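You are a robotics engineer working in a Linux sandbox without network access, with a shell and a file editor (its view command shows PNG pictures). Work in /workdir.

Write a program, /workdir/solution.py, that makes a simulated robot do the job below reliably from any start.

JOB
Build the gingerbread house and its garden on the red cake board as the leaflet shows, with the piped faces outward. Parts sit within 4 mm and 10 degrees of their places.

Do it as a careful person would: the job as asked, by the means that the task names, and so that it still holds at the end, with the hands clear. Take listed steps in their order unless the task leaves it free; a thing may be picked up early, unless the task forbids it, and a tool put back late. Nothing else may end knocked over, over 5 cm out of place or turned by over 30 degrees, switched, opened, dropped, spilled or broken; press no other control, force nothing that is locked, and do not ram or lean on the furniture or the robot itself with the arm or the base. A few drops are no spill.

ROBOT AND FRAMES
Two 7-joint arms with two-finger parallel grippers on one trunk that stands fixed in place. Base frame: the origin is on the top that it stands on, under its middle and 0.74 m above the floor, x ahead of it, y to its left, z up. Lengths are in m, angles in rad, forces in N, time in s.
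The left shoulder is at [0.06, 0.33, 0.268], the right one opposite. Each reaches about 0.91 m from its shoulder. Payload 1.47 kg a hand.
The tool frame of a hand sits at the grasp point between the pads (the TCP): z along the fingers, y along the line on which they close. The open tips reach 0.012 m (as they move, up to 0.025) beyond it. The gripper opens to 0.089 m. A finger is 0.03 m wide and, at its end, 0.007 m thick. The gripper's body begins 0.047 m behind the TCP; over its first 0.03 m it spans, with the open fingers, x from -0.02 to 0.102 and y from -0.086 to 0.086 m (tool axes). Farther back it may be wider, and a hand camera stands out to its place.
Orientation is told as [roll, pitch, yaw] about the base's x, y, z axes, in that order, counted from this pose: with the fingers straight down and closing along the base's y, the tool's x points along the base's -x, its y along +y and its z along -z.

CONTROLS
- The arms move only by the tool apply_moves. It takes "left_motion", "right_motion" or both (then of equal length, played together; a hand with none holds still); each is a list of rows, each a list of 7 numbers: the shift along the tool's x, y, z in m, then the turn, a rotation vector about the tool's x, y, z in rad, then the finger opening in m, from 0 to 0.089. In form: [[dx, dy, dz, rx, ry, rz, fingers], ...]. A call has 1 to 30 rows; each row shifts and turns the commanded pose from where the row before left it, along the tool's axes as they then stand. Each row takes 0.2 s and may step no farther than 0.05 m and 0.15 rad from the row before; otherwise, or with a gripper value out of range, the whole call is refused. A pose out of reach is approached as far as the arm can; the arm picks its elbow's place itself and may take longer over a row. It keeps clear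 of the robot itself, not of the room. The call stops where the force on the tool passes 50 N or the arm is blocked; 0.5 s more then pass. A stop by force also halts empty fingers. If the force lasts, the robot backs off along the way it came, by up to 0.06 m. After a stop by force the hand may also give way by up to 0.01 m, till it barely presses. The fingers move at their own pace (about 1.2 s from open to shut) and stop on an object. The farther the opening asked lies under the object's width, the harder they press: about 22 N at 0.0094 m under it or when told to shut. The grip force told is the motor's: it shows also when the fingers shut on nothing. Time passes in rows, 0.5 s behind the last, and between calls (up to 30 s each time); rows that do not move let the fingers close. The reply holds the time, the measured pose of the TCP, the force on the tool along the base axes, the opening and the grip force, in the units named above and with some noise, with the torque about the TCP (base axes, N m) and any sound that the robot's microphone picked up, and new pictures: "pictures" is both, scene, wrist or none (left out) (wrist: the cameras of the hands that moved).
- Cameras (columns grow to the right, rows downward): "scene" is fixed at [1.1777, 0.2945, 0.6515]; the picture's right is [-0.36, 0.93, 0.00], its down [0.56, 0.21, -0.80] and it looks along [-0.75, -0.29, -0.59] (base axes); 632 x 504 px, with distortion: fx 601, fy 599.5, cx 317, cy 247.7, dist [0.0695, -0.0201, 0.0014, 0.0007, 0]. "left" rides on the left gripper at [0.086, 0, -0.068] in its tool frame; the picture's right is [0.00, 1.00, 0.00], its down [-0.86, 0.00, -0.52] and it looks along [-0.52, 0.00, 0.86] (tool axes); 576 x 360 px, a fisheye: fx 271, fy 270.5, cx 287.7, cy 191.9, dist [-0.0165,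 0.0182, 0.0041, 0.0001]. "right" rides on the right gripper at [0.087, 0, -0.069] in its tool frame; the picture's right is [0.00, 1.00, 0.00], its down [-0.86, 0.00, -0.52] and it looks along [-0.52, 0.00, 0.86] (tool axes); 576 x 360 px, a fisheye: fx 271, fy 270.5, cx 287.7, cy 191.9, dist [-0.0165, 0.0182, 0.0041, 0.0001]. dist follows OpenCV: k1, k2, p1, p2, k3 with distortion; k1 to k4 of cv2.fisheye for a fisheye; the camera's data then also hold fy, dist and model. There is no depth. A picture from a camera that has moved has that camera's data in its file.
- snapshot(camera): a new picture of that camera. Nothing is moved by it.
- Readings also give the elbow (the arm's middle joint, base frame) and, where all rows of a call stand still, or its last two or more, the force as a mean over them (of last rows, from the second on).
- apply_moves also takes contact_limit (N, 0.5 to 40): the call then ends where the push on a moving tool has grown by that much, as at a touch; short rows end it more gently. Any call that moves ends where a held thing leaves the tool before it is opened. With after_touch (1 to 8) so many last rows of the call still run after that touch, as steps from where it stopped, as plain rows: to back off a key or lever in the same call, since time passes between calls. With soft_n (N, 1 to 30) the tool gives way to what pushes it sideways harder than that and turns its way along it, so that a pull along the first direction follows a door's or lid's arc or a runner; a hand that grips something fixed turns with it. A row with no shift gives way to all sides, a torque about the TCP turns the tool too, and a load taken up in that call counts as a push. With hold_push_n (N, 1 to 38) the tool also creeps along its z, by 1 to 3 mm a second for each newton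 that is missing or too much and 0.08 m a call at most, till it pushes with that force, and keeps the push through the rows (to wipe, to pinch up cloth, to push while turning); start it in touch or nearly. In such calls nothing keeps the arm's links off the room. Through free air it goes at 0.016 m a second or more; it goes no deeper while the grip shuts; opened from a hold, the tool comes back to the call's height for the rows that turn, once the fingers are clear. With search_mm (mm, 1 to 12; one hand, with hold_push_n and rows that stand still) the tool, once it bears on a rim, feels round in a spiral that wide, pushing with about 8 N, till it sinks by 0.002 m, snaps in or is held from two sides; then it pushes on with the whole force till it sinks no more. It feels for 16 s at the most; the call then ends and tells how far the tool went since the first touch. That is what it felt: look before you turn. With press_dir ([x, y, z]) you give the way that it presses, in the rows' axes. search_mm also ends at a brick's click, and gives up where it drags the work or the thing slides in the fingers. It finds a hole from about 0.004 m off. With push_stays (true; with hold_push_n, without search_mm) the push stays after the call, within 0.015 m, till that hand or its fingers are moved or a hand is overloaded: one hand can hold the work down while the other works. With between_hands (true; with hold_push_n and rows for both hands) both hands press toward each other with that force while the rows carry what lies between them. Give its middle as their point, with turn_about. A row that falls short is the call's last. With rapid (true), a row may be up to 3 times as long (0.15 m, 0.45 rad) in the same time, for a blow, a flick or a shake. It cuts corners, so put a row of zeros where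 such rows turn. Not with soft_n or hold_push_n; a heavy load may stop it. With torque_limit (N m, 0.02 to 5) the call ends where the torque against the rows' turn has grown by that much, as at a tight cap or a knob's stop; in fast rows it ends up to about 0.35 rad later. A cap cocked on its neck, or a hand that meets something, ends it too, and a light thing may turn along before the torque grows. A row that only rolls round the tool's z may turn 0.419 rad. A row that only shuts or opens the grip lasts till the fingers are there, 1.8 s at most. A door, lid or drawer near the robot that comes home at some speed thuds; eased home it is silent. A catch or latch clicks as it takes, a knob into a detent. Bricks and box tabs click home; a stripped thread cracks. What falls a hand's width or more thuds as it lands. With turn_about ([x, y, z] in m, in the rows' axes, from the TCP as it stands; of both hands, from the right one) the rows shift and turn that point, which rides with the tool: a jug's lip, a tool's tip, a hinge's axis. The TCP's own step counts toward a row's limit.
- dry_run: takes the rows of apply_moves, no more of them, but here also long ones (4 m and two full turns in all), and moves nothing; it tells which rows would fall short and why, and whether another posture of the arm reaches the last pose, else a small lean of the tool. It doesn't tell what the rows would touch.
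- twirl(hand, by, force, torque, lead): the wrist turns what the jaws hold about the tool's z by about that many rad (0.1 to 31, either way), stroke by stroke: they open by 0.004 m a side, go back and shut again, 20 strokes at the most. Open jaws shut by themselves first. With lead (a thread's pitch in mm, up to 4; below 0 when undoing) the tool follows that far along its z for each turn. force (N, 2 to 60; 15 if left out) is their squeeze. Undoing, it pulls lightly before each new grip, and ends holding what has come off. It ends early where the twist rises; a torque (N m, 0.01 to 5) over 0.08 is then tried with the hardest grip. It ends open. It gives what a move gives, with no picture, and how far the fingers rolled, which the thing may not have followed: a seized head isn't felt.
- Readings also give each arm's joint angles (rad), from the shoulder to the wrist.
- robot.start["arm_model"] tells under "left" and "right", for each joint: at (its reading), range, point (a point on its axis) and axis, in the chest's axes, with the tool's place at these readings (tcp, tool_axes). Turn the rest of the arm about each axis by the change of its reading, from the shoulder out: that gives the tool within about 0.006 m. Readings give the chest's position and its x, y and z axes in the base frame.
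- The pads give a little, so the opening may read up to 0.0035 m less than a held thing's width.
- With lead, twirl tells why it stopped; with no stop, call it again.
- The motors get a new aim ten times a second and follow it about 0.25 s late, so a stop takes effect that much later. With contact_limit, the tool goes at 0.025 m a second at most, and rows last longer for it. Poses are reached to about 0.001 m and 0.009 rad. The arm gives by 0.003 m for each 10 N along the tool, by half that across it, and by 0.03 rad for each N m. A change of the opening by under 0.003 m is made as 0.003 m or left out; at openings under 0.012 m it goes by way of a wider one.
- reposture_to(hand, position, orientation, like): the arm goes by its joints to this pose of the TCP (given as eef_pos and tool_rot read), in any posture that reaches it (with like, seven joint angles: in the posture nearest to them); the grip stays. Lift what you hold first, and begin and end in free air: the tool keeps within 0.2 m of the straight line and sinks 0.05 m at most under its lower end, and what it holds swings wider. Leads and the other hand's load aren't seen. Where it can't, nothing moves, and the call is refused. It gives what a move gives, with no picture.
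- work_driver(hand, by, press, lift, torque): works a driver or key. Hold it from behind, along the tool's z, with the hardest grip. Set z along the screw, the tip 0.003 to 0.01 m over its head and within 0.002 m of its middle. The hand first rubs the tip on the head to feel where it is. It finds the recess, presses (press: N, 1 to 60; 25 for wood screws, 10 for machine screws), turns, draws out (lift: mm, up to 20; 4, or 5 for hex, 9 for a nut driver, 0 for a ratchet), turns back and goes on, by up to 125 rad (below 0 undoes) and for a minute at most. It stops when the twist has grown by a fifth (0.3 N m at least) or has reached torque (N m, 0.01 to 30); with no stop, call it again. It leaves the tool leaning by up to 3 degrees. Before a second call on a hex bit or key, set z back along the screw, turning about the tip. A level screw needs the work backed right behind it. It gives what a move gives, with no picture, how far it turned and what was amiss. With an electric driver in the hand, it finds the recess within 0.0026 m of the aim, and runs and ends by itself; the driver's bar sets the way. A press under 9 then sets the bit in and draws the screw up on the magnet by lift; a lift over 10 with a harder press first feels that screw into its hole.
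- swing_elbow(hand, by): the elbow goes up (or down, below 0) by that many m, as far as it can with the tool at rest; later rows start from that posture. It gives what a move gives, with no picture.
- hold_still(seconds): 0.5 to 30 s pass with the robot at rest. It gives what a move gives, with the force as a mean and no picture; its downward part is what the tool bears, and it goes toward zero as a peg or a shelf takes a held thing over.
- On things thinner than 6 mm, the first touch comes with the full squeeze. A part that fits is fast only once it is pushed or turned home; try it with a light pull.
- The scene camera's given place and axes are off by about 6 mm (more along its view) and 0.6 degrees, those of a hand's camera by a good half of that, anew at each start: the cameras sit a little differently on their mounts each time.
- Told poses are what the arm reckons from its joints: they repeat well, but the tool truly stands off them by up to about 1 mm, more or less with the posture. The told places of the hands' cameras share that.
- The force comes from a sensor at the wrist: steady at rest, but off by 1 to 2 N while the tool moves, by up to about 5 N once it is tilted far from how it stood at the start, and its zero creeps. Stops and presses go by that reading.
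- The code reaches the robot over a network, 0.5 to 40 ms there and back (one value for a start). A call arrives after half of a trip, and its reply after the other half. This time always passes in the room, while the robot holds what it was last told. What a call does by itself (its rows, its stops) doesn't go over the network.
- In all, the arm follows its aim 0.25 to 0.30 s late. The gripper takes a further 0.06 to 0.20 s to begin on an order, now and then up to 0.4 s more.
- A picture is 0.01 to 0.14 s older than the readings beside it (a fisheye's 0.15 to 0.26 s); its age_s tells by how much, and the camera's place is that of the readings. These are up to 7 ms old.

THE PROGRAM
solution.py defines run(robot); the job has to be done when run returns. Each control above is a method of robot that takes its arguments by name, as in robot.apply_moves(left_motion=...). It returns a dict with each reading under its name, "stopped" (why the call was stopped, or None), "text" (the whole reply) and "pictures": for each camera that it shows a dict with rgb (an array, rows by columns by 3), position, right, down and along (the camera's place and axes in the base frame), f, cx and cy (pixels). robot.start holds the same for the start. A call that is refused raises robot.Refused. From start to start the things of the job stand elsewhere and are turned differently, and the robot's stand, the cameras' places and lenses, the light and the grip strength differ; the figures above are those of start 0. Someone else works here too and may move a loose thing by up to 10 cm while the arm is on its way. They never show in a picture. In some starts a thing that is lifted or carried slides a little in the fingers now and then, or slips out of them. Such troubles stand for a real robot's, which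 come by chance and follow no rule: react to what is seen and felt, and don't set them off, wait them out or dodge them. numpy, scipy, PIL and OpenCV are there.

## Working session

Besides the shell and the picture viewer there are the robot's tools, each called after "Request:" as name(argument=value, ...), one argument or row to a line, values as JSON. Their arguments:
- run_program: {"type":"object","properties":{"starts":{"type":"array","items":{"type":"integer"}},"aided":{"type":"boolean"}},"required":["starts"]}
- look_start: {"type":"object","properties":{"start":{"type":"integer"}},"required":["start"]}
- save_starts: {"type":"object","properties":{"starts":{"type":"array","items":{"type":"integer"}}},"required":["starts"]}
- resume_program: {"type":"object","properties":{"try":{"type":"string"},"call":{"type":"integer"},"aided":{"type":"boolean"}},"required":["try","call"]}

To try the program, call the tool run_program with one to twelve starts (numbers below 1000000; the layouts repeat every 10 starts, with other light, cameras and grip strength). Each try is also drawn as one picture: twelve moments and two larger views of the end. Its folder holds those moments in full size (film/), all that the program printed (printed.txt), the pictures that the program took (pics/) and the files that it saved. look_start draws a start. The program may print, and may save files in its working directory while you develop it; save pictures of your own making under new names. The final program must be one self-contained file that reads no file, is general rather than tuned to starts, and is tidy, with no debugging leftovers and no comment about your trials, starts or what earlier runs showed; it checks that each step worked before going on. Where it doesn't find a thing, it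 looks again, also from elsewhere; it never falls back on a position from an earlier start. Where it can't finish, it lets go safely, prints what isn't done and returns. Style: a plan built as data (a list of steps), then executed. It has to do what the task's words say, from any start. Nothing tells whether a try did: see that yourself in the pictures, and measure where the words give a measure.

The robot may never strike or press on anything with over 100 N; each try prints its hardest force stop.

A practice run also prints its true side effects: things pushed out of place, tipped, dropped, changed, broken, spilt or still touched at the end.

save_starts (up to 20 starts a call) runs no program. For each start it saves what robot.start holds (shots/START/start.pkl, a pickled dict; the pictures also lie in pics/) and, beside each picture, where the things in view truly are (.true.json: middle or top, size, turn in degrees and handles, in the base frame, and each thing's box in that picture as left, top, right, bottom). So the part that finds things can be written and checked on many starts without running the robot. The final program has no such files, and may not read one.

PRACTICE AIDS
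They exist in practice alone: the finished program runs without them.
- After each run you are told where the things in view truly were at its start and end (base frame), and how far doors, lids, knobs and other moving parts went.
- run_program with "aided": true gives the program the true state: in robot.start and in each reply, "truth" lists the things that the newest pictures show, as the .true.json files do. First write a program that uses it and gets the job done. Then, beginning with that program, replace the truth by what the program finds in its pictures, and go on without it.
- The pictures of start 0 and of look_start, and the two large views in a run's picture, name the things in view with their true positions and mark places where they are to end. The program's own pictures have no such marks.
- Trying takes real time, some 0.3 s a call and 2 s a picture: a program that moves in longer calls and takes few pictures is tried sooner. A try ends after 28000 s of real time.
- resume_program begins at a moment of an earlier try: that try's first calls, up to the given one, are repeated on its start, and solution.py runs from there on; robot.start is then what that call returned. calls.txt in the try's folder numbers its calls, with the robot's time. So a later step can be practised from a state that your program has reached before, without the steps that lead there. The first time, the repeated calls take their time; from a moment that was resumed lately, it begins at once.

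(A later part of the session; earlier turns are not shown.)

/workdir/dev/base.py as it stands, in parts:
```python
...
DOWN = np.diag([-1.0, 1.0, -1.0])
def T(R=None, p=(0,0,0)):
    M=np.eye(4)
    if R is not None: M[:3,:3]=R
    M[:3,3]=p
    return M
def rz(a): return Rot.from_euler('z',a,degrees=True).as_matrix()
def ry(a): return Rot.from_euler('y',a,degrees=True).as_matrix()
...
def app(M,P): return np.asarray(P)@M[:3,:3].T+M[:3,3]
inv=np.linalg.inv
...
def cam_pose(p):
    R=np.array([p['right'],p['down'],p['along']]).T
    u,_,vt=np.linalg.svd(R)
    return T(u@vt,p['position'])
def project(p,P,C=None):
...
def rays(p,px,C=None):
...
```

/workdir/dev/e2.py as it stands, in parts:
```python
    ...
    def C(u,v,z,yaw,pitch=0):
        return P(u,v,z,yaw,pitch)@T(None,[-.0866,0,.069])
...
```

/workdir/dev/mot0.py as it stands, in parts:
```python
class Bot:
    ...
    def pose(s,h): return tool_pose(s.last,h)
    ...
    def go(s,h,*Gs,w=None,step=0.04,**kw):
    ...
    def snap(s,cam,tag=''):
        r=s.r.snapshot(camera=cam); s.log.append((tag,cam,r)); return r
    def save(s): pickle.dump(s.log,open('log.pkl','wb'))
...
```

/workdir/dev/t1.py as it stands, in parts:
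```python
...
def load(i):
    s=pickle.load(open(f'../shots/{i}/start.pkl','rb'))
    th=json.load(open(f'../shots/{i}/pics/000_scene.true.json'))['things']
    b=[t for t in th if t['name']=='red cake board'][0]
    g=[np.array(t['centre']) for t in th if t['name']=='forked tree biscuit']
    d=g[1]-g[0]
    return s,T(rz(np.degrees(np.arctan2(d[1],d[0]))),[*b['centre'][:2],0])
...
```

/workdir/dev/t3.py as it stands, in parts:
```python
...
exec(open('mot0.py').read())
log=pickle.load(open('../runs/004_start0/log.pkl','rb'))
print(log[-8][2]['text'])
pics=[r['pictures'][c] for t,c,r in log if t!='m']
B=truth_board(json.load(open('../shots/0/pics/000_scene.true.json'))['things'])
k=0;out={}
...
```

View /workdir/v/a.png

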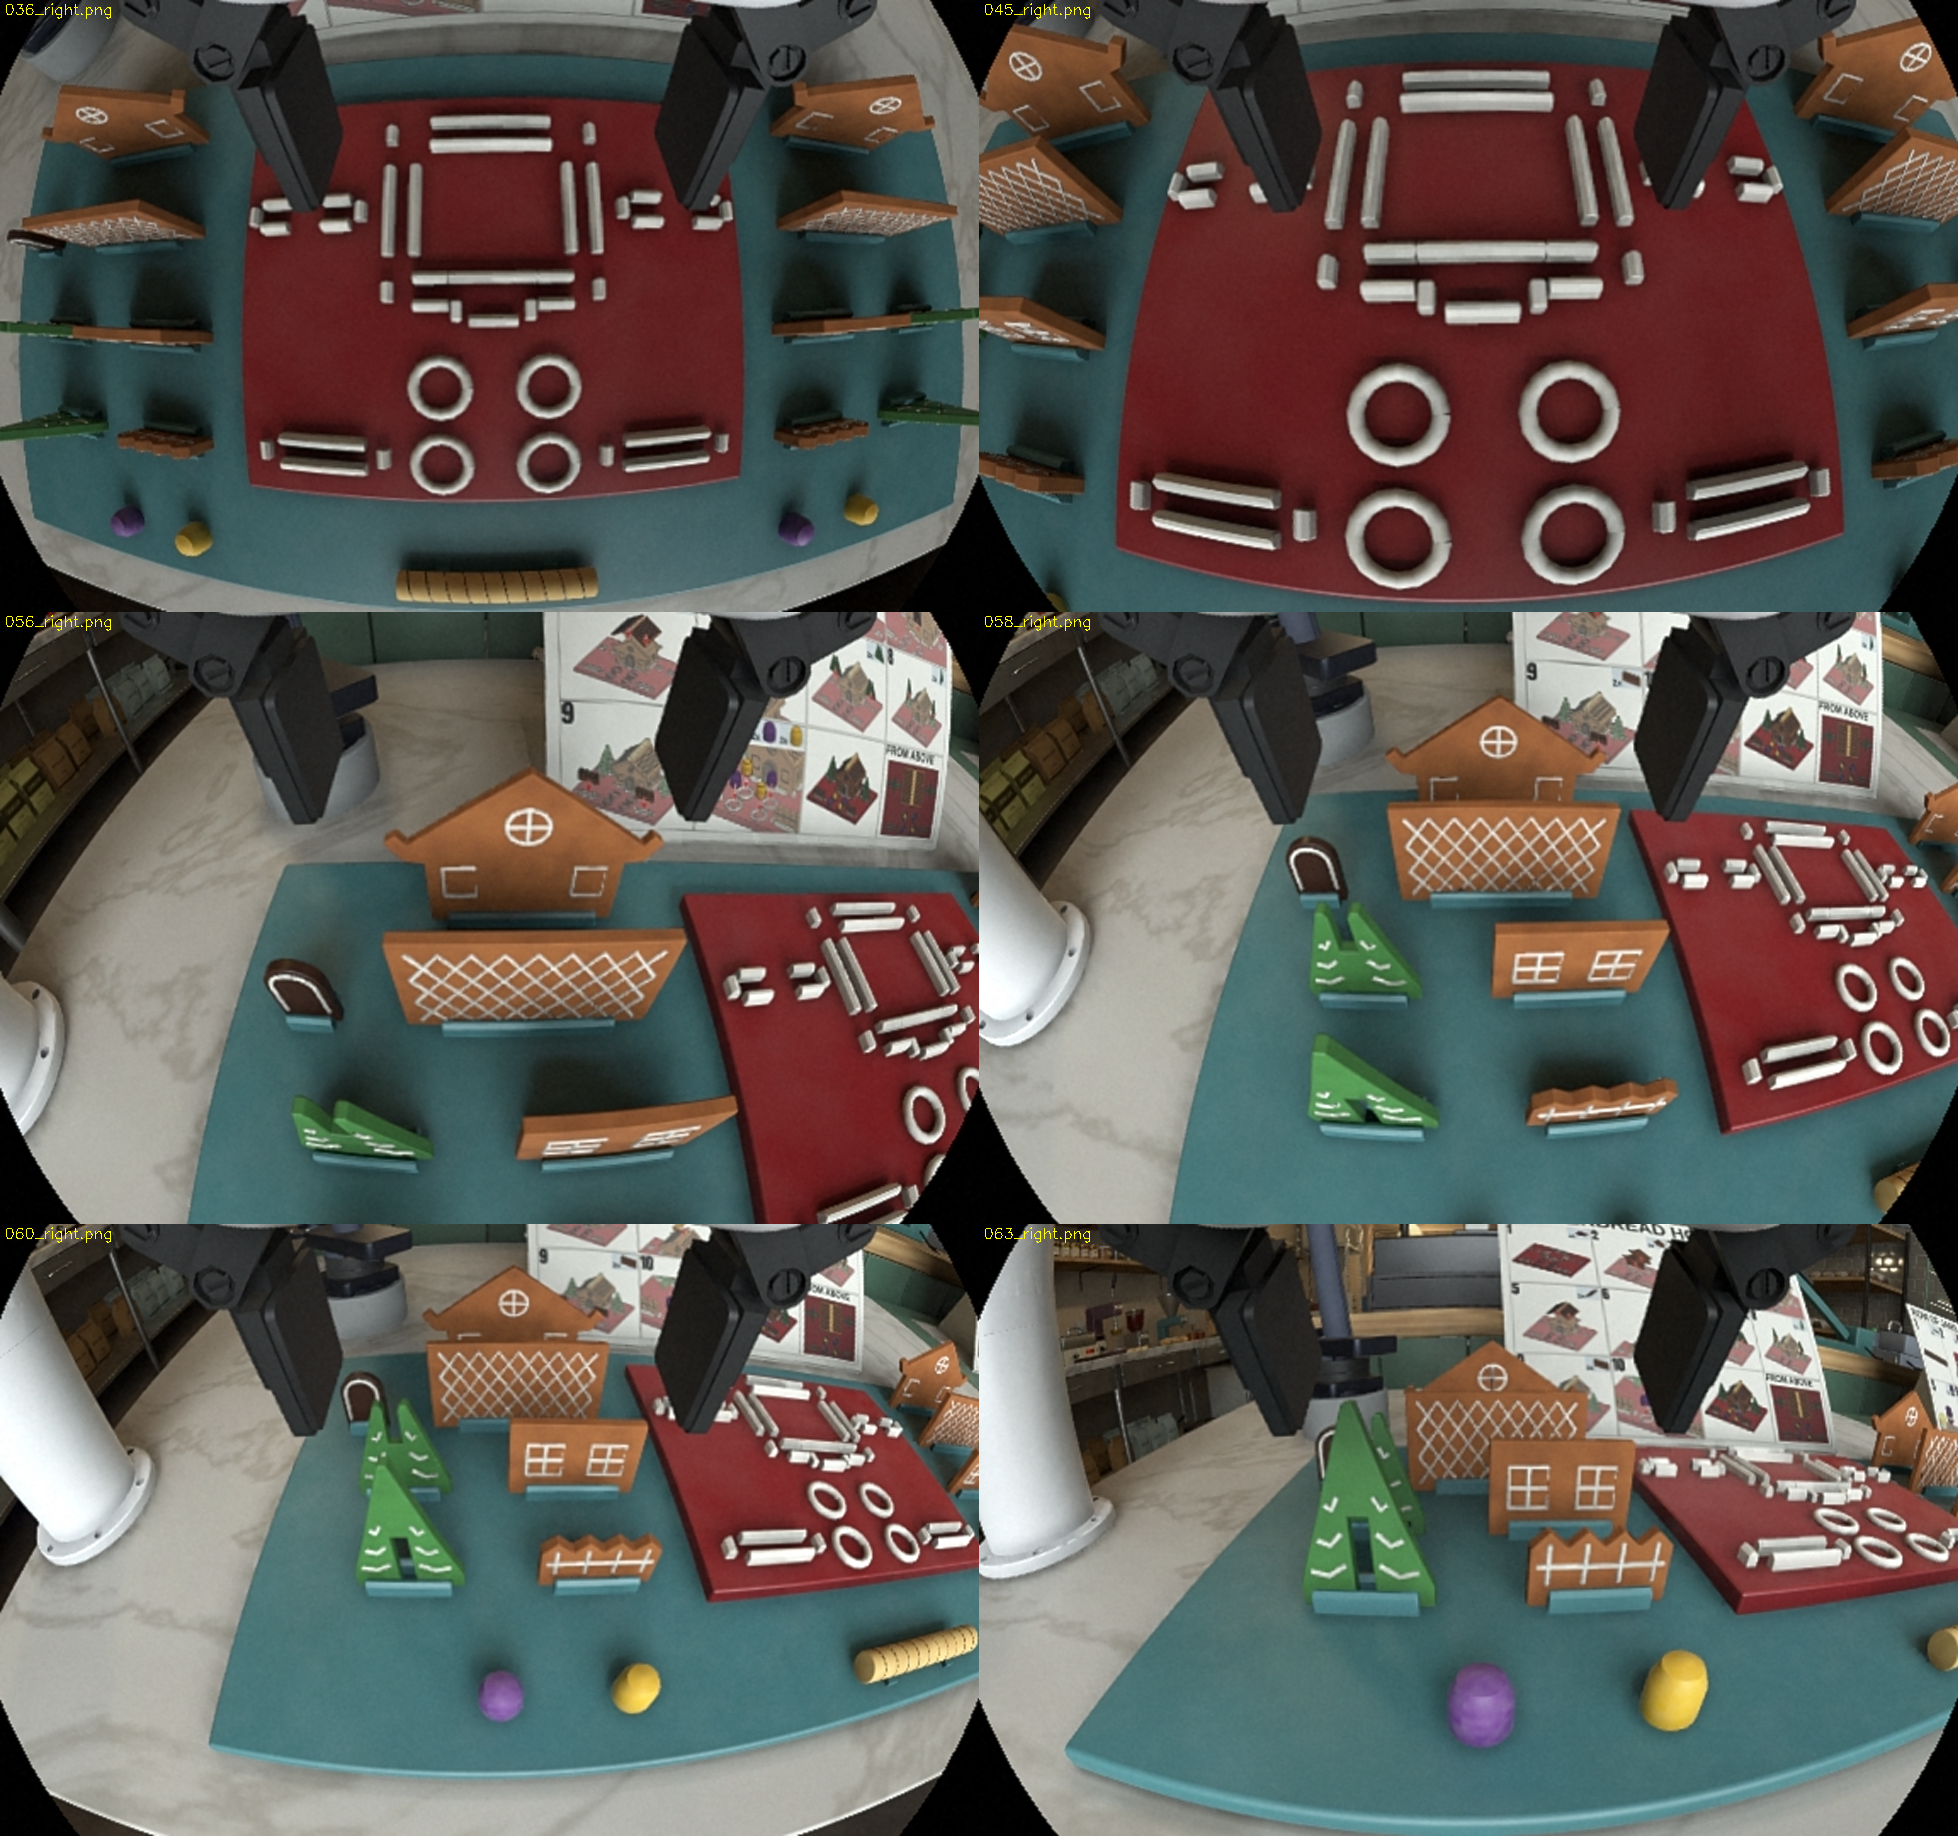

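View /workdir/v/b.png

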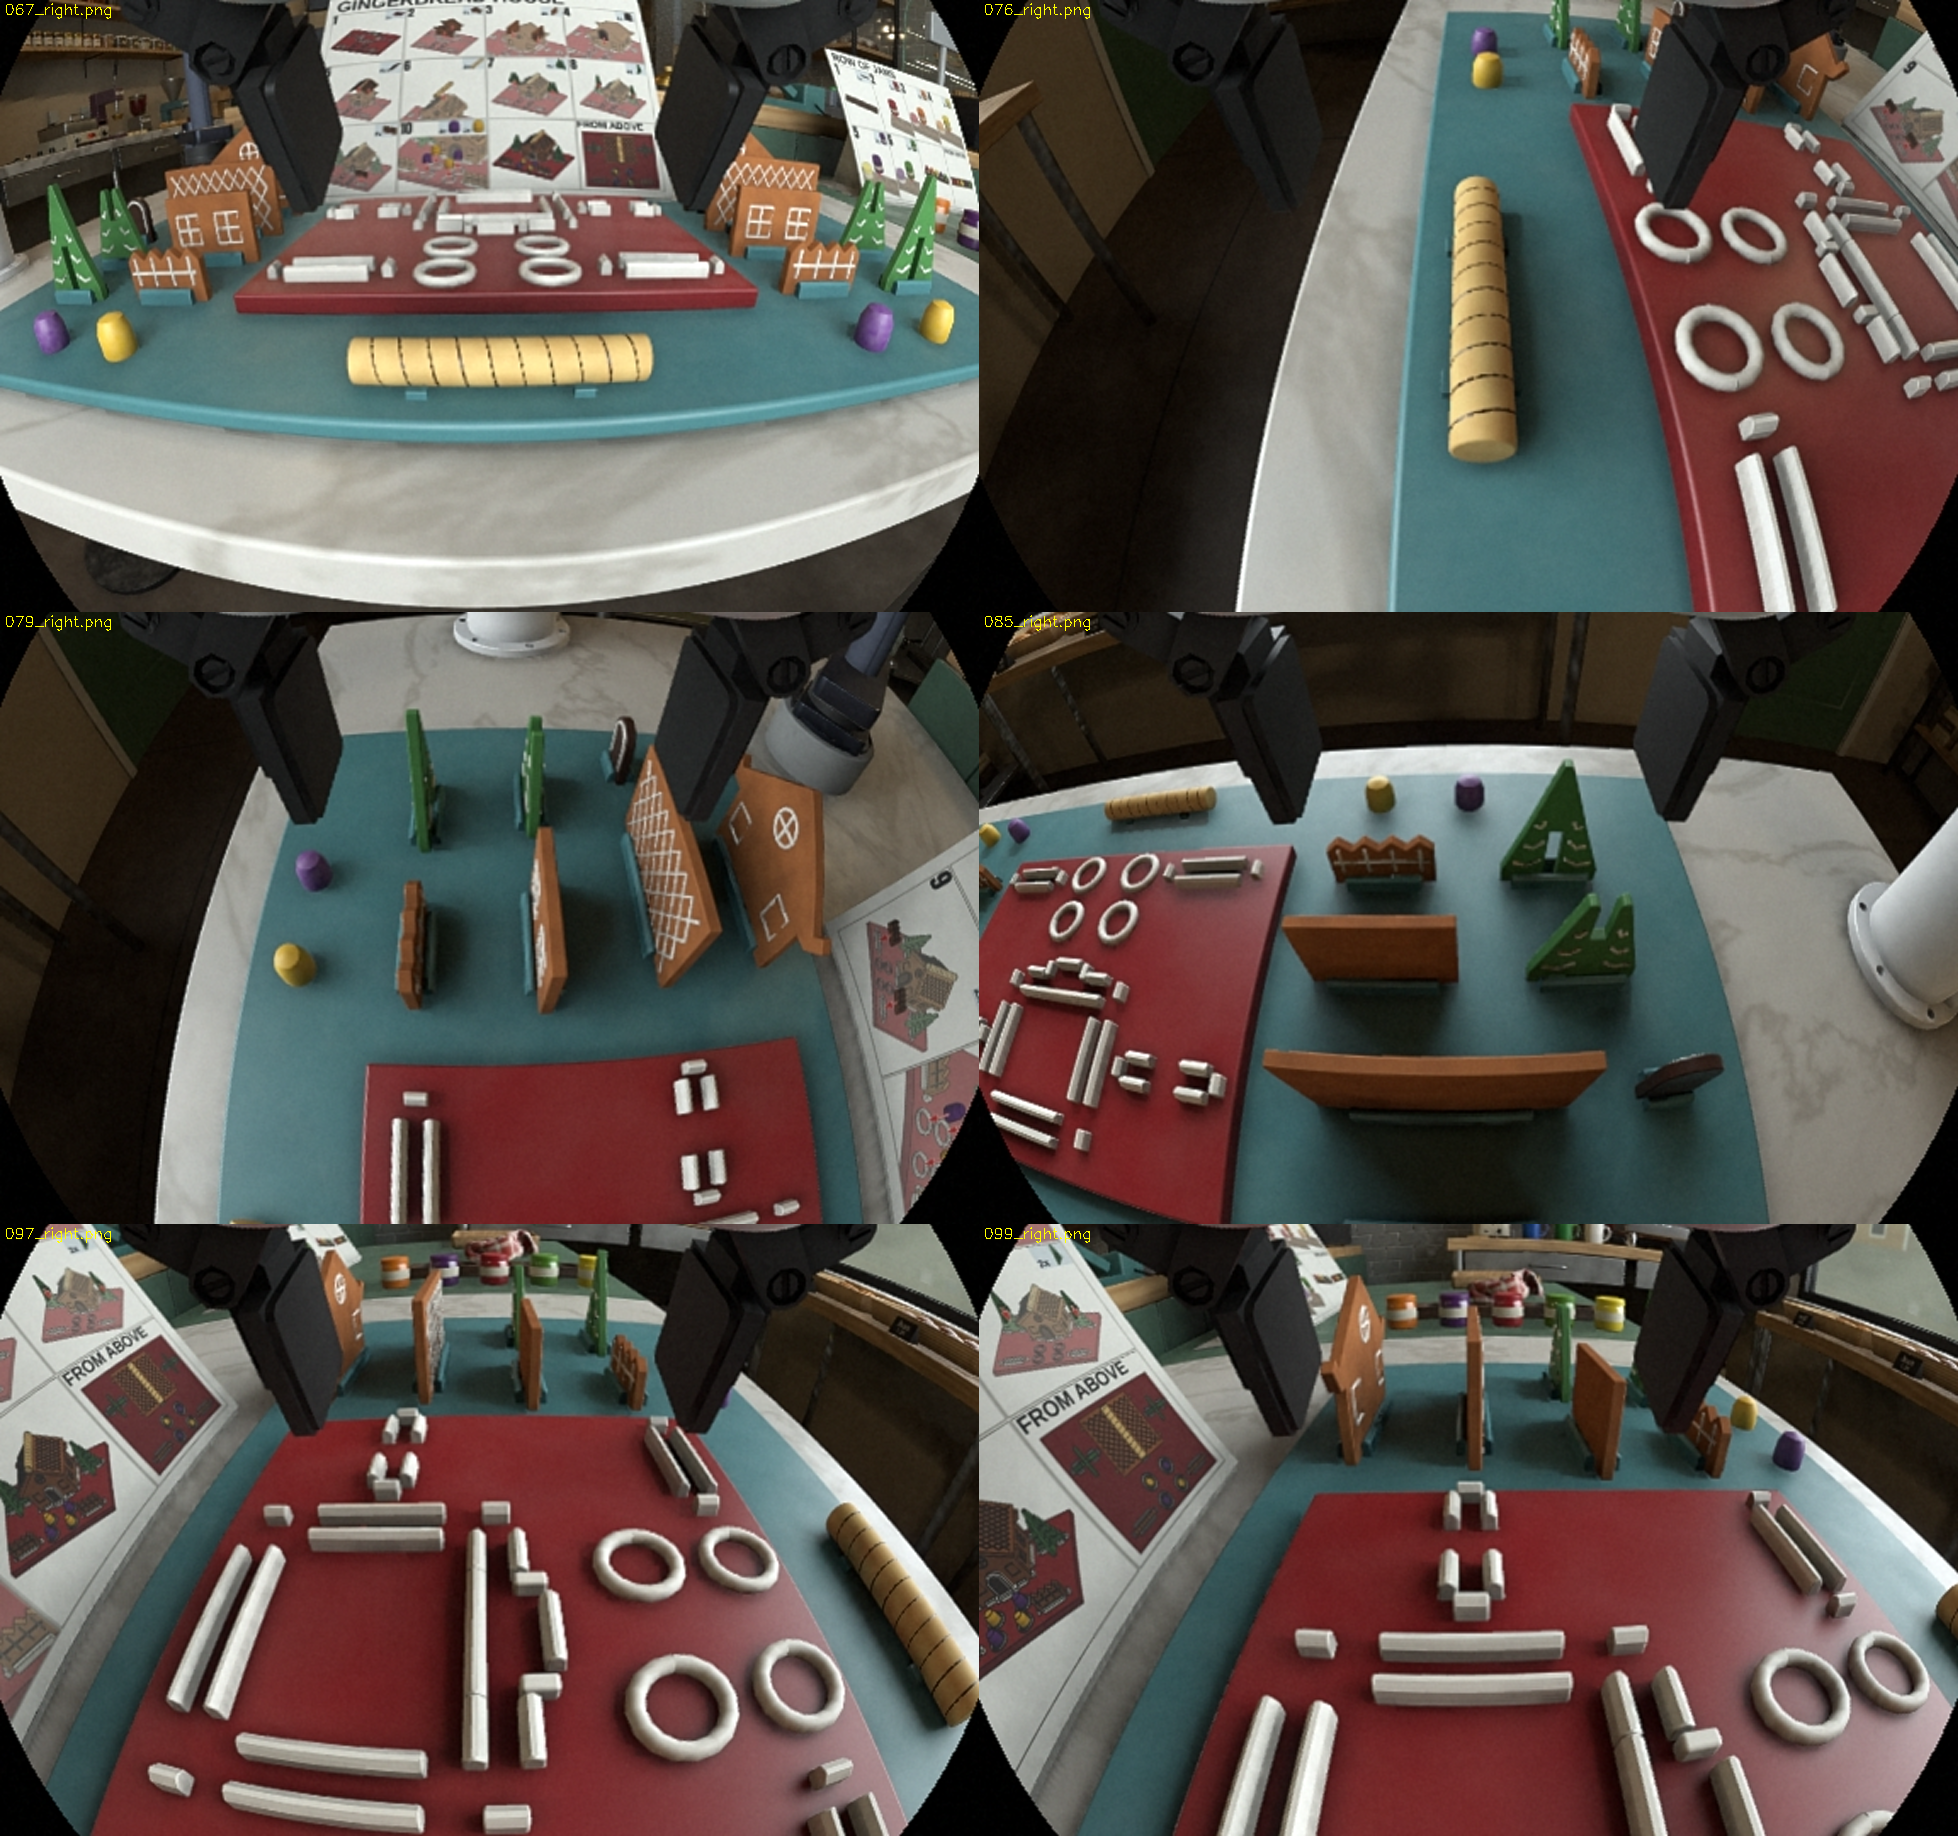

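```bash
cd /workdir/dev; cat > t4.py <<'EOF'
from base import *
exec(open('mot0.py').read())
log=pickle.load(open('../runs/004_start0/log.pkl','rb'))
pics=[r['pictures'][c] for t,c,r in log if t!='m']
sift=cv2.SIFT_create(contrastThreshold=0.02,enable_precise_upscale=True)
F=[]
for p in pics:
    g=cv2.cvtColor(p['rgb'],cv2.COLOR_RGB2GRAY)
    k,d=sift.detectAndCompute(g,None)
    px=np.array([q.pt for q in k]);F.append((px,d,rays(p,px,np.eye(4)),np.array([q.size for q in k])))
Cs=[cam_pose(p) for p in pics]
I=[];Jj=[];Ra=[];Rb=[]
bf=cv2.BFMatcher()
for i in range(len(pics)):
    for j in range(i+1,len(pics)):
        for m,n in bf.knnMatch(F[i][1],F[j][1],k=2):
            if m.distance<0.7*n.distance and F[i][3][m.queryIdx]<8:
                I.append(i);Jj.append(j);Ra.append(F[i][2][m.queryIdx]);Rb.append(F[j][2][m.trainIdx])
I=np.array(I);Jj=np.array(Jj);Ra=np.array(Ra);Rb=np.array(Rb)
def res(x,k=slice(None)):
    D=T(Rot.from_rotvec(x[3:6]).as_matrix(),x[:3]);C=np.array([c@D for c in Cs])
    a=np.einsum('nij,nj->ni',C[I[k],:3,:3],Ra[k]);b=np.einsum('nij,nj->ni',C[Jj[k],:3,:3],Rb[k])
    t=C[Jj[k],:3,3]-C[I[k],:3,3]
    return 271*np.sum(np.cross(a,b)*t,1)/np.sqrt(np.sum(np.cross(t,a)**2,1)+np.sum(np.cross(t,b)**2,1))
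x=np.zeros(6)
for thr in [12,4,1.5]:
    k=np.abs(res(x))<thr
    s=least_squares(res,x,args=(k,),loss='soft_l1',f_scale=0.3,x_scale=0.001);x=s.x
    print(k.sum(),len(k),np.round(x[:3]*1000,2),np.round(np.degrees(x[3:]),3),np.median(np.abs(res(x,k))))
print(np.sqrt(np.diag(inv(s.jac.T@s.jac)))*0.3*1000)
pickle.dump(T(Rot.from_rotvec(x[3:6]).as_matrix(),x[:3]),open('D0.pkl','wb'))
EOF
python3 t4.py
cat > t5.py <<'EOF'
from base import *
exec(open('mot0.py').read())
log=pickle.load(open('../runs/004_start0/log.pkl','rb'))
pics=[r['pictures'][c] for t,c,r in log if t!='m']
D=pickle.load(open('D0.pkl','rb'))
th=json.load(open('../shots/0/pics/000_scene.true.json'))['things']
nom=np.array([[0,0],[-235,105],[235,105],[-235,40],[235,40],[-205,-25],[205,-25],[-340,40],[-305,-25],[-295,-90],[-200,-90],[305,-25],[295,-90],[200,-90],[0,-165],[-190,-155]])/1000
tr=np.array([t['centre'][:2] for t in th])
s=least_squares(lambda x:(nom@rz(x[2])[:2,:2].T+x[:2]-tr).ravel(),[.45,.09,45]);B=T(rz(s.x[2]),[*s.x[:2],0])
def ortho(p,o,a,b,ra,rb,sc=8,grid=10):
    A,Bb=np.meshgrid(np.arange(ra[0]*sc,ra[1]*sc+1)/sc,np.arange(rb[1]*sc,rb[0]*sc-1,-1)/sc)
    P=(np.array(o)+A[...,None]*np.array(a)+Bb[...,None]*np.array(b))/1000
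    m=project(p,app(B,P),cam_pose(p)@D).astype(np.float32)
    im=cv2.remap(p['rgb'][...,::-1].copy(),m[...,0],m[...,1],cv2.INTER_CUBIC)
    for x in range(-(-ra[0]//grid)*grid,ra[1]+1,grid):
        cv2.putText(im,str(x),((x-ra[0])*sc-8,10),0,0.35,(0,255,255))
        for y in range(-(-rb[0]//grid)*grid,rb[1]+1,grid):
            cv2.drawMarker(im,((x-ra[0])*sc,(rb[1]-y)*sc),(0,255,255),cv2.MARKER_CROSS,6)
            cv2.putText(im,str(y),(0,(rb[1]-y)*sc+4),0,0.35,(0,255,255))
    return im
if __name__=='__main__':
    print(s.x,np.round(s.fun.reshape(-1,2)*1000,1).tolist())
    X=(1,0,0);Y=(0,1,0);Z=(0,0,1)
    a=ortho(pics[20],(-235,101.5,10),X,Z,(-75,75),(-5,100))
    b=ortho(pics[23],(-295,-93.5,10),X,Z,(-35,35),(-5,100))
    c=ortho(pics[21],(-305,-28.5,10),X,Z,(-40,40),(-5,75))
    d=ortho(pics[20],(-340,36.5,10),X,Z,(-30,30),(-5,75))
    e=ortho(pics[23],(-200,-93.5,10),X,Z,(-40,40),(-5,75))
    cv2.imwrite('../v/a.png',np.vstack([np.hstack([a,b]),np.hstack([c,d,e])[:,:-1]]))
    cv2.imwrite('../v/b.png',ortho(pics[12],(0,0,30),X,Y,(-145,145),(-115,115),6))
EOF
python3 t5.py
```

```text
12579 28380 [ 3.13  0.68 -0.54] [-0.342 -0.098  0.694] 0.5535600930941768
10844 28380 [ 3.45  0.94 -0.67] [-0.314 -0.138  0.687] 0.43122672223580616
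9500 28380 [ 3.5   1.06 -0.81] [-0.306 -0.14   0.684] 0.35428941092833127
[0.02319978 0.04237707 0.03812512 0.10988547 0.08076808 0.0552948 ]
[ 0.45770421  0.09427974 44.52864593] [[-0.3, 0.3], [-0.5, 0.3], [-0.4, -0.1], [0.1, -0.0], [0.2, -0.4], [0.1, -0.3], [0.4, 0.2], [0.3, 0.4], [-0.2, -0.4], [-0.5, 0.2], [0.2, -0.1], [-0.3, 0.3], [0.1, -0.0], [0.4, 0.4], [0.4, -0.3], [-0.1, -0.5]]
```

View /workdir/v/a.png

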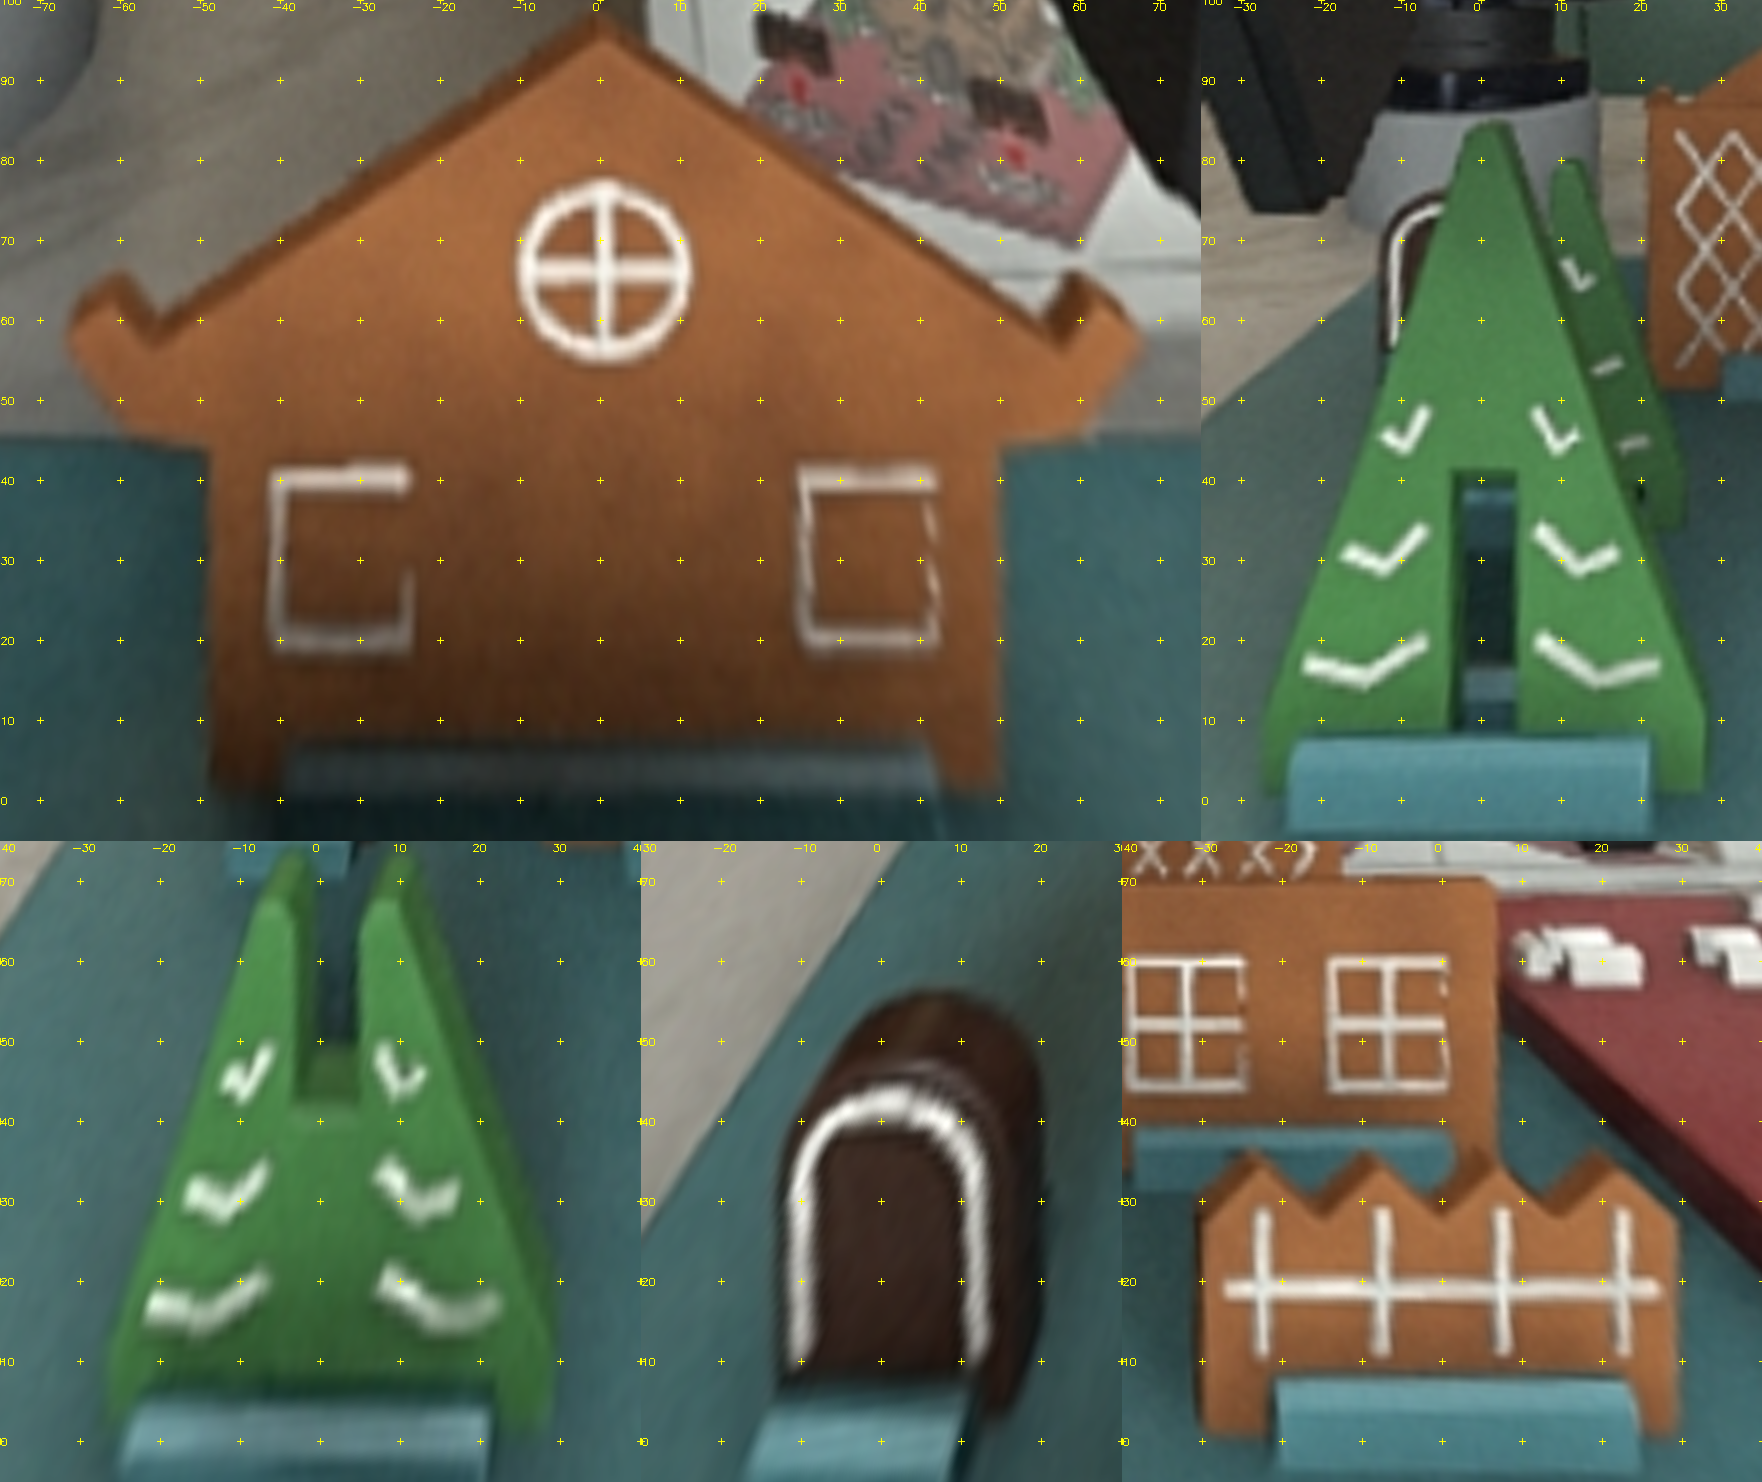

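View /workdir/v/b.png

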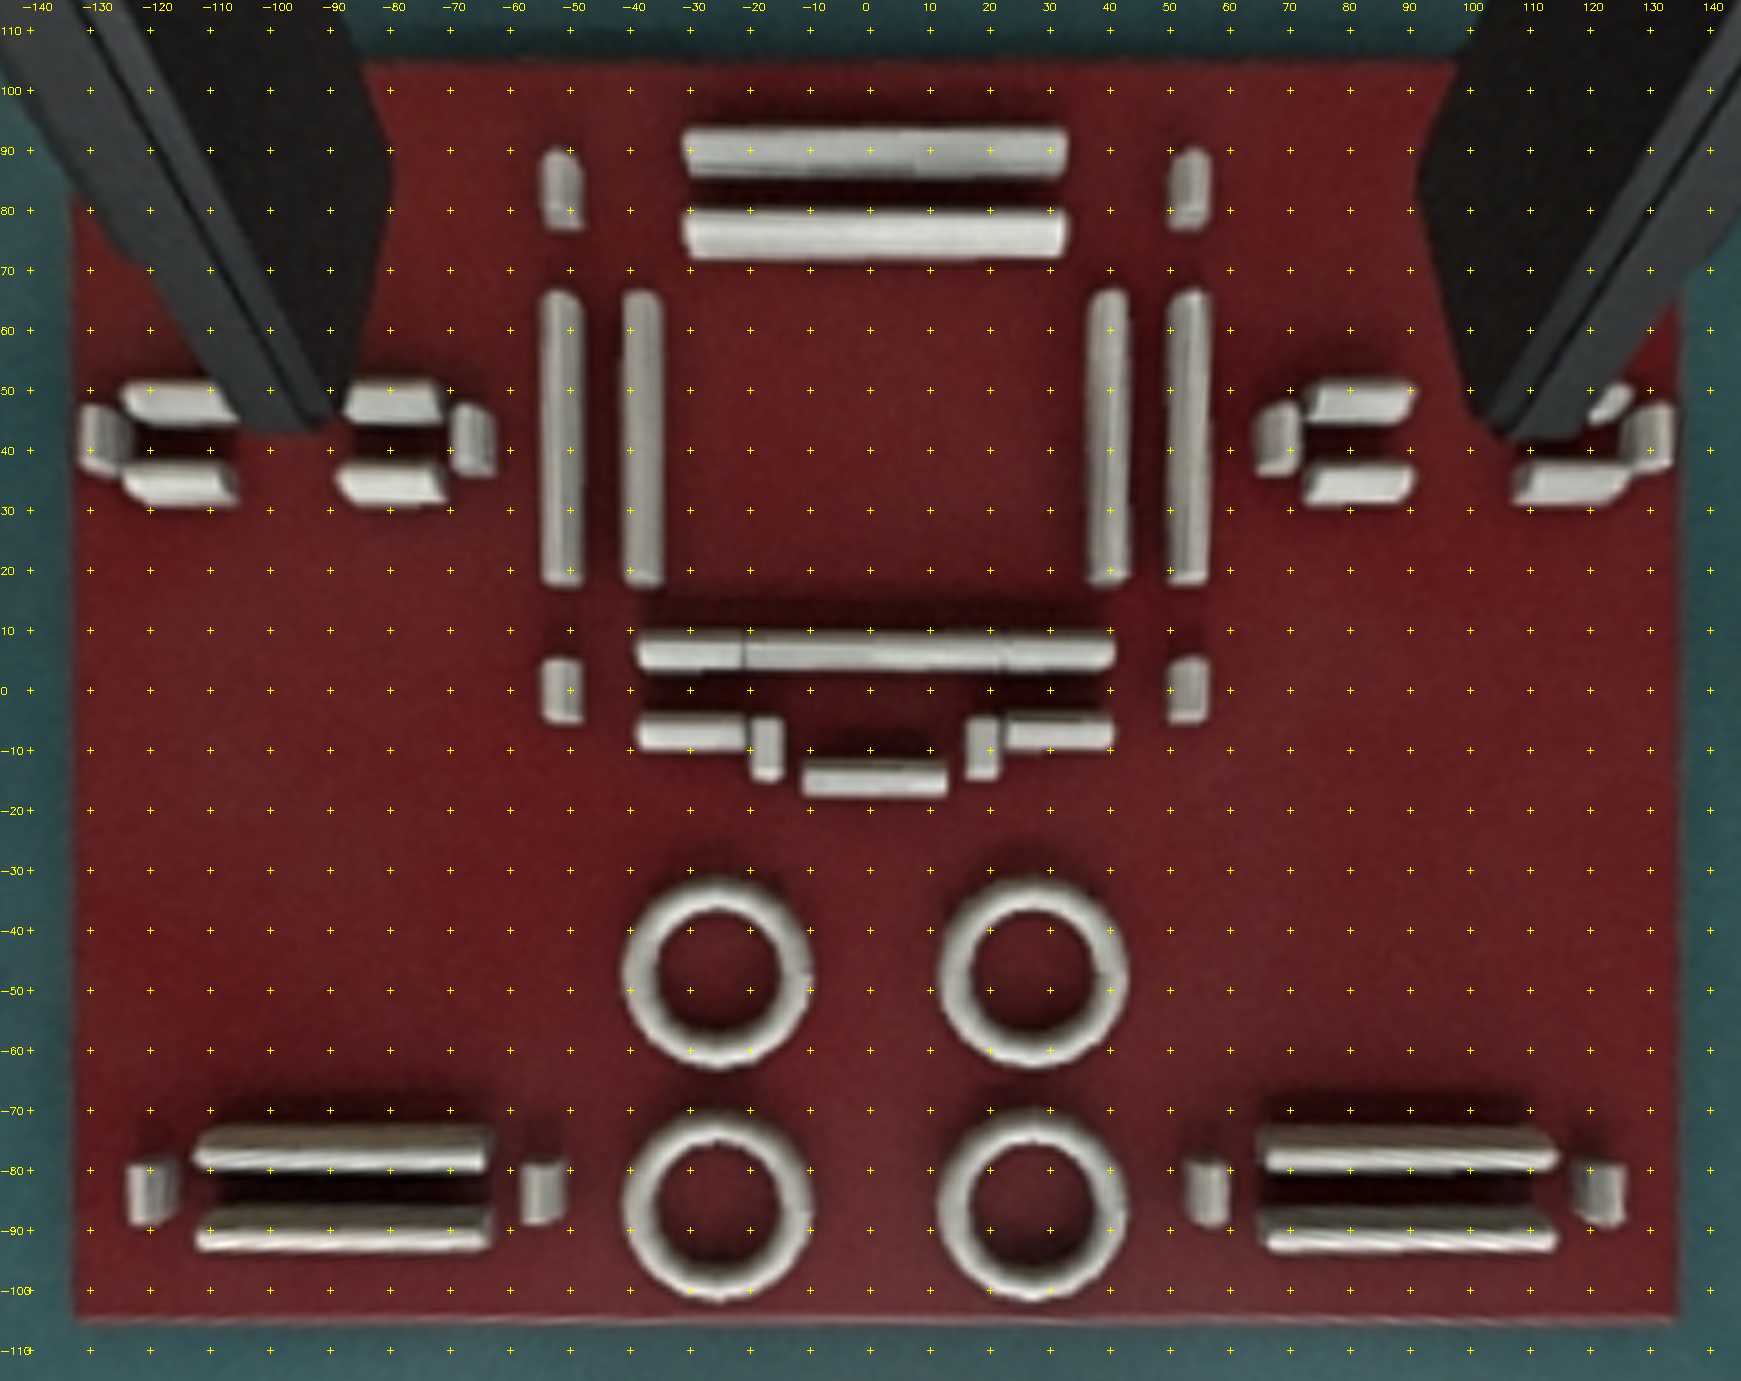

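```bash
cd /workdir/dev; cat >> mot0.py <<'EOF'
def truth_board(th):
    nom=np.array([[0,0],[-235,105],[235,105],[-235,40],[235,40],[-205,-25],[205,-25],[-340,40],[-305,-25],[-295,-90],[-200,-90],[305,-25],[295,-90],[200,-90],[0,-165],[-190,-155]])/1000
    tr=np.array([t['centre'][:2] for t in th])
    s=least_squares(lambda x:(nom@rz(x[2])[:2,:2].T+x[:2]-tr).ravel(),[.45,.09,45]);return T(rz(s.x[2]),[*s.x[:2],0])
EOF
cat > e3.py <<'EOF'
def run(robot):
    th=robot.start['truth']
    B=truth_board(th); b=Bot(robot)
    def P(u,v,z,yaw,pitch=0): return B@T(rz(yaw)@ry(pitch)@DOWN,[u,v,z])
    def C(u,v,z,yaw,pitch=0):
        return P(u,v,z,yaw,pitch)@T(None,[-.0866,0,.069])
    def L(u,v,z,d,yaw,pitch=0):
        a=rz(yaw)@ry(pitch-31)@np.array([0,0,-1.])
        return C(*(np.array([u,v,z])-d*a),yaw,pitch)
    def S(h,*G,w=None):
        b.go(h,*G,*[G[-1]]*6,w=w); b.log.append(('m',h,b.last)); b.snap('right'); b.snap('left')
    h='left'
    A=b.pose(h);A[2,3]=0.36
    b.go(h,A,P(0.15,0.0,0.36,-45),P(0.15,0.0,0.25,0))
    t=time.time()
    r=robot.dry_run(left_motion=[[0,0,0,0,0,3.,.089],[0,0,0,0,0,-6.,.089],[0.9,0,0,0,0,0,.089]]);print(r,time.time()-t)
    r=robot.dry_run(left_motion=[[0,0,0.1,0,0,0,.089]]);print(r)
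    S('right',P(-0.2,-0.2,0.28,-45),L(0.15,0,0.31,0.27,0,-59))
    for w in (0.06,0.03,0.0): S(h,P(0.15,0.0,0.25,0),w=w)
    S(h,P(0.15,0.0,0.25,90))
    S('right',L(0.15,0,0.25,0.19,0,-59))
    S(h,P(0.15,0.0,0.25,180))
    S('right',L(0.15,0,0.35,0.45,0,-59))
    # pick the pointed tree
    b.go(h,P(0.295,-0.09,0.2,180),w=0.03)
    S(h,P(0.295,-0.09,0.01+0.055+0.025,180))
    S(h,P(0.295,-0.09,0.01+0.055+0.025,180),w=0)
    S(h,P(0.295,-0.09,0.2,180))
    b.go(h,P(0.15,0,0.28,90))
    S('right',L(0.15,0,0.235,0.18,0,-59))
    b.go('right',P(-0.2,-0.2,0.28,-45))
    b.go(h,P(0.1,-0.03,0.11,90))
    for lim,st in [(3,0.004),(3,0.001),(1.5,0.001),(1.5,0.0005)]:
        t=time.time()
        r=b.go(h,P(0.1,-0.03,0.096,90),step=st,contact_limit=lim);print(time.time()-t,{k:v for k,v in r.items() if k not in('text','truth') and 'right' not in k and 'chest' not in k})
        r=robot.hold_still(seconds=0.5);print(r['left_contact_force'],r['left_eef_pos'])
        b.go(h,P(0.1,-0.03,0.11,90))
    for i in range(3):
        r=robot.hold_still(seconds=0.5);print(r['left_contact_force'],r['left_eef_pos'],r['left_tool_rot'])
    b.last=r
    for i in range(3): b.go(h,P(0.1,-0.03,0.11,90))
    b.save()
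EOF
cat base.py mot0.py e3.py > ../solution.py
```

```text
(no output)
```

Request:
run_program(
  starts=[0],
  aided=true,
)

```text
start 0: the program ran to its end; ended at 73 s after 61 calls; force stops 0; side effects: wg cross1 is still touched; picture: runs/005_start0/film.png
truly, at the start (base frame, m): red cake board middle [0.458, 0.094, 0.02], turned 45.0 degrees; gingerbread gable middle [0.217, 0.004, 0.058], turned 45.0 degrees; gingerbread gable middle [0.552, 0.334, 0.058], turned 45.0 degrees; gingerbread roof panel middle [0.262, -0.042, 0.043], turned 45.0 degrees; gingerbread roof panel middle [0.597, 0.288, 0.043], turned 45.0 degrees; gingerbread side panel middle [0.329, -0.067, 0.036], turned 45.0 degrees; gingerbread side panel middle [0.621, 0.22, 0.036], turned 45.0 degrees; chocolate door middle [0.187, -0.116, 0.033], turned 45.0 degrees; forked tree biscuit middle [0.258, -0.137, 0.043], turned 45.0 degrees; pointed tree biscuit middle [0.311, -0.177, 0.052], turned 45.0 degrees; gingerbread fence middle [0.378, -0.11, 0.026], turned 45.0 degrees; forked tree biscuit middle [0.693, 0.29, 0.043], turned 45.0 degrees; pointed tree biscuit middle [0.731, 0.237, 0.052], turned 45.0 degrees; gingerbread fence middle [0.663, 0.17, 0.026], turned 45.0 degrees; wafer roll middle [0.573, -0.023, 0.019], turned -45.0 degrees; yellow fruit drop middle [0.431, -0.149, 0.021], turned 45.0 degrees
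truly, at the end (base frame, m): red cake board middle [0.458, 0.094, 0.02], turned 45.0 degrees; gingerbread gable middle [0.217, 0.004, 0.058], turned 45.0 degrees; gingerbread gable middle [0.552, 0.334, 0.058], turned 45.0 degrees; gingerbread roof panel middle [0.262, -0.042, 0.043], turned 45.0 degrees; gingerbread roof panel middle [0.597, 0.288, 0.043], turned 45.0 degrees; gingerbread side panel middle [0.329, -0.067, 0.036], turned 45.0 degrees; gingerbread side panel middle [0.621, 0.22, 0.036], turned 45.0 degrees; chocolate door middle [0.187, -0.116, 0.033], turned 45.0 degrees; forked tree biscuit middle [0.258, -0.137, 0.043], turned 45.0 degrees; pointed tree biscuit middle [0.311, -0.177, 0.052], turned 45.0 degrees; gingerbread fence middle [0.378, -0.11, 0.026], turned 45.0 degrees; forked tree biscuit middle [0.693, 0.29, 0.043], turned 45.0 degrees; pointed tree biscuit middle [0.55, 0.143, 0.072], turned -46.0 degrees; gingerbread fence middle [0.663, 0.17, 0.026], turned 45.0 degrees; wafer roll middle [0.573, -0.023, 0.019], turned -45.0 degrees; yellow fruit drop middle [0.431, -0.149, 0.021], turned 45.0 degrees
'left_wrist_torque': [0.02, 0.05, 0.0], 'left_width': 0.0069, 'left_grip_force': 22.1, 'left_joint angles': [2.522, -0.677, -2.009, 1.946, -0.737, 1.011, 0.063], 'left_elbow': [0.251, 0.4081, 0.482], "left joints allow a turn about the tool's z of": [3.316, -3.316], 'stopped in row 10 (left hand)': "the force on the tool changed by as much as was asked; the commanded pose now lies on the row's line, as far along as the tool got", 'pictures': {}}
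[0.3, -0.1, 0.2] [0.5496, 0.1435, 0.1018]
left t 61.7 err [-0.7 -0.9  0. ] [0.06 0.   0.11] q [2.506, -0.667, -1.991, 1.943, -0.724, 1.023, 0.052] F [0.3, -0.2, -0.1] w 0.0069 22.0
STOPPED stopped in row 19 (left hand): the force on the tool changed by as much as was asked; the commanded pose now lies on the row's line, as far along as the tool got
left t 66.0 err [-0.5 -0.5 -5.6] [0.06 0.   0.11] q [2.517, -0.679, -2.007, 1.946, -0.74, 1.011, 0.063] F [0.3, -0.4, 0.4] w 0.0069 21.9
7.855733156204224 {'stopped': "stopped in row 19 (left hand): the force on the tool changed by as much as was asked; the commanded pose now lies on the row's line, as far along as the tool got", 'time_s': 66.0, 'left_eef_pos': [0.55, 0.1437, 0.1016], 'left_tool_rot': [-0.001, 0.0, 2.346], 'left_contact_force': [0.3, -0.4, 0.4], 'left_wrist_torque': [0.05, 0.06, 0.0], 'left_width': 0.0069, 'left_grip_force': 21.9, 'left_joint angles': [2.517, -0.679, -2.007, 1.946, -0.74, 1.011, 0.063], 'left_elbow': [0.2509, 0.4089, 0.4819], "left joints allow a turn about the tool's z of": [3.316, -3.316], 'stopped in row 19 (left hand)': "the force on the tool changed by as much as was asked; the commanded pose now lies on the row's line, as far along as the tool got", 'pictures': {}}
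[0.3, -0.4, 0.5] [0.5501, 0.1437, 0.1016]
left t 67.9 err [-0.2 -0.5 -0.3] [-0.23 -0.11 -0.29] q [2.508, -0.67, -1.99, 1.937, -0.721, 1.03, 0.058] F [0.4, -0.1, 0.0] w 0.0069 22.1
[0.3, 0.1, -0.3] [0.5499, 0.143, 0.1101] [0.005, -0.002, 2.355]
[0.4, 0.0, -0.3] [0.55, 0.143, 0.1101] [0.005, -0.002, 2.355]
[0.3, 0.0, -0.2] [0.55, 0.143, 0.1101] [0.005, -0.002, 2.355]
left t 71.7 err [-0.1  0.2 -0.1] [0.17 0.11 0.17] q [2.506, -0.667, -1.988, 1.944, -0.728, 1.023, 0.058] F [0.4, 0.2, -0.2] w 0.0069 21.5
left t 72.5 err [0.1 0.2 0.1] [0.17 0.11 0.17] q [2.506, -0.667, -1.988, 1.943, -0.728, 1.023, 0.058] F [0.4, 0.1, -0.1] w 0.0069 22.2
left t 73.5 err [ 0.3 -0.2  0.3] [-0.29 -0.06  0.23] q [2.508, -0.674, -1.99, 1.936, -0.723, 1.031, 0.051] F [0.1, 0.0, -0.1] w 0.0069 21.9
```

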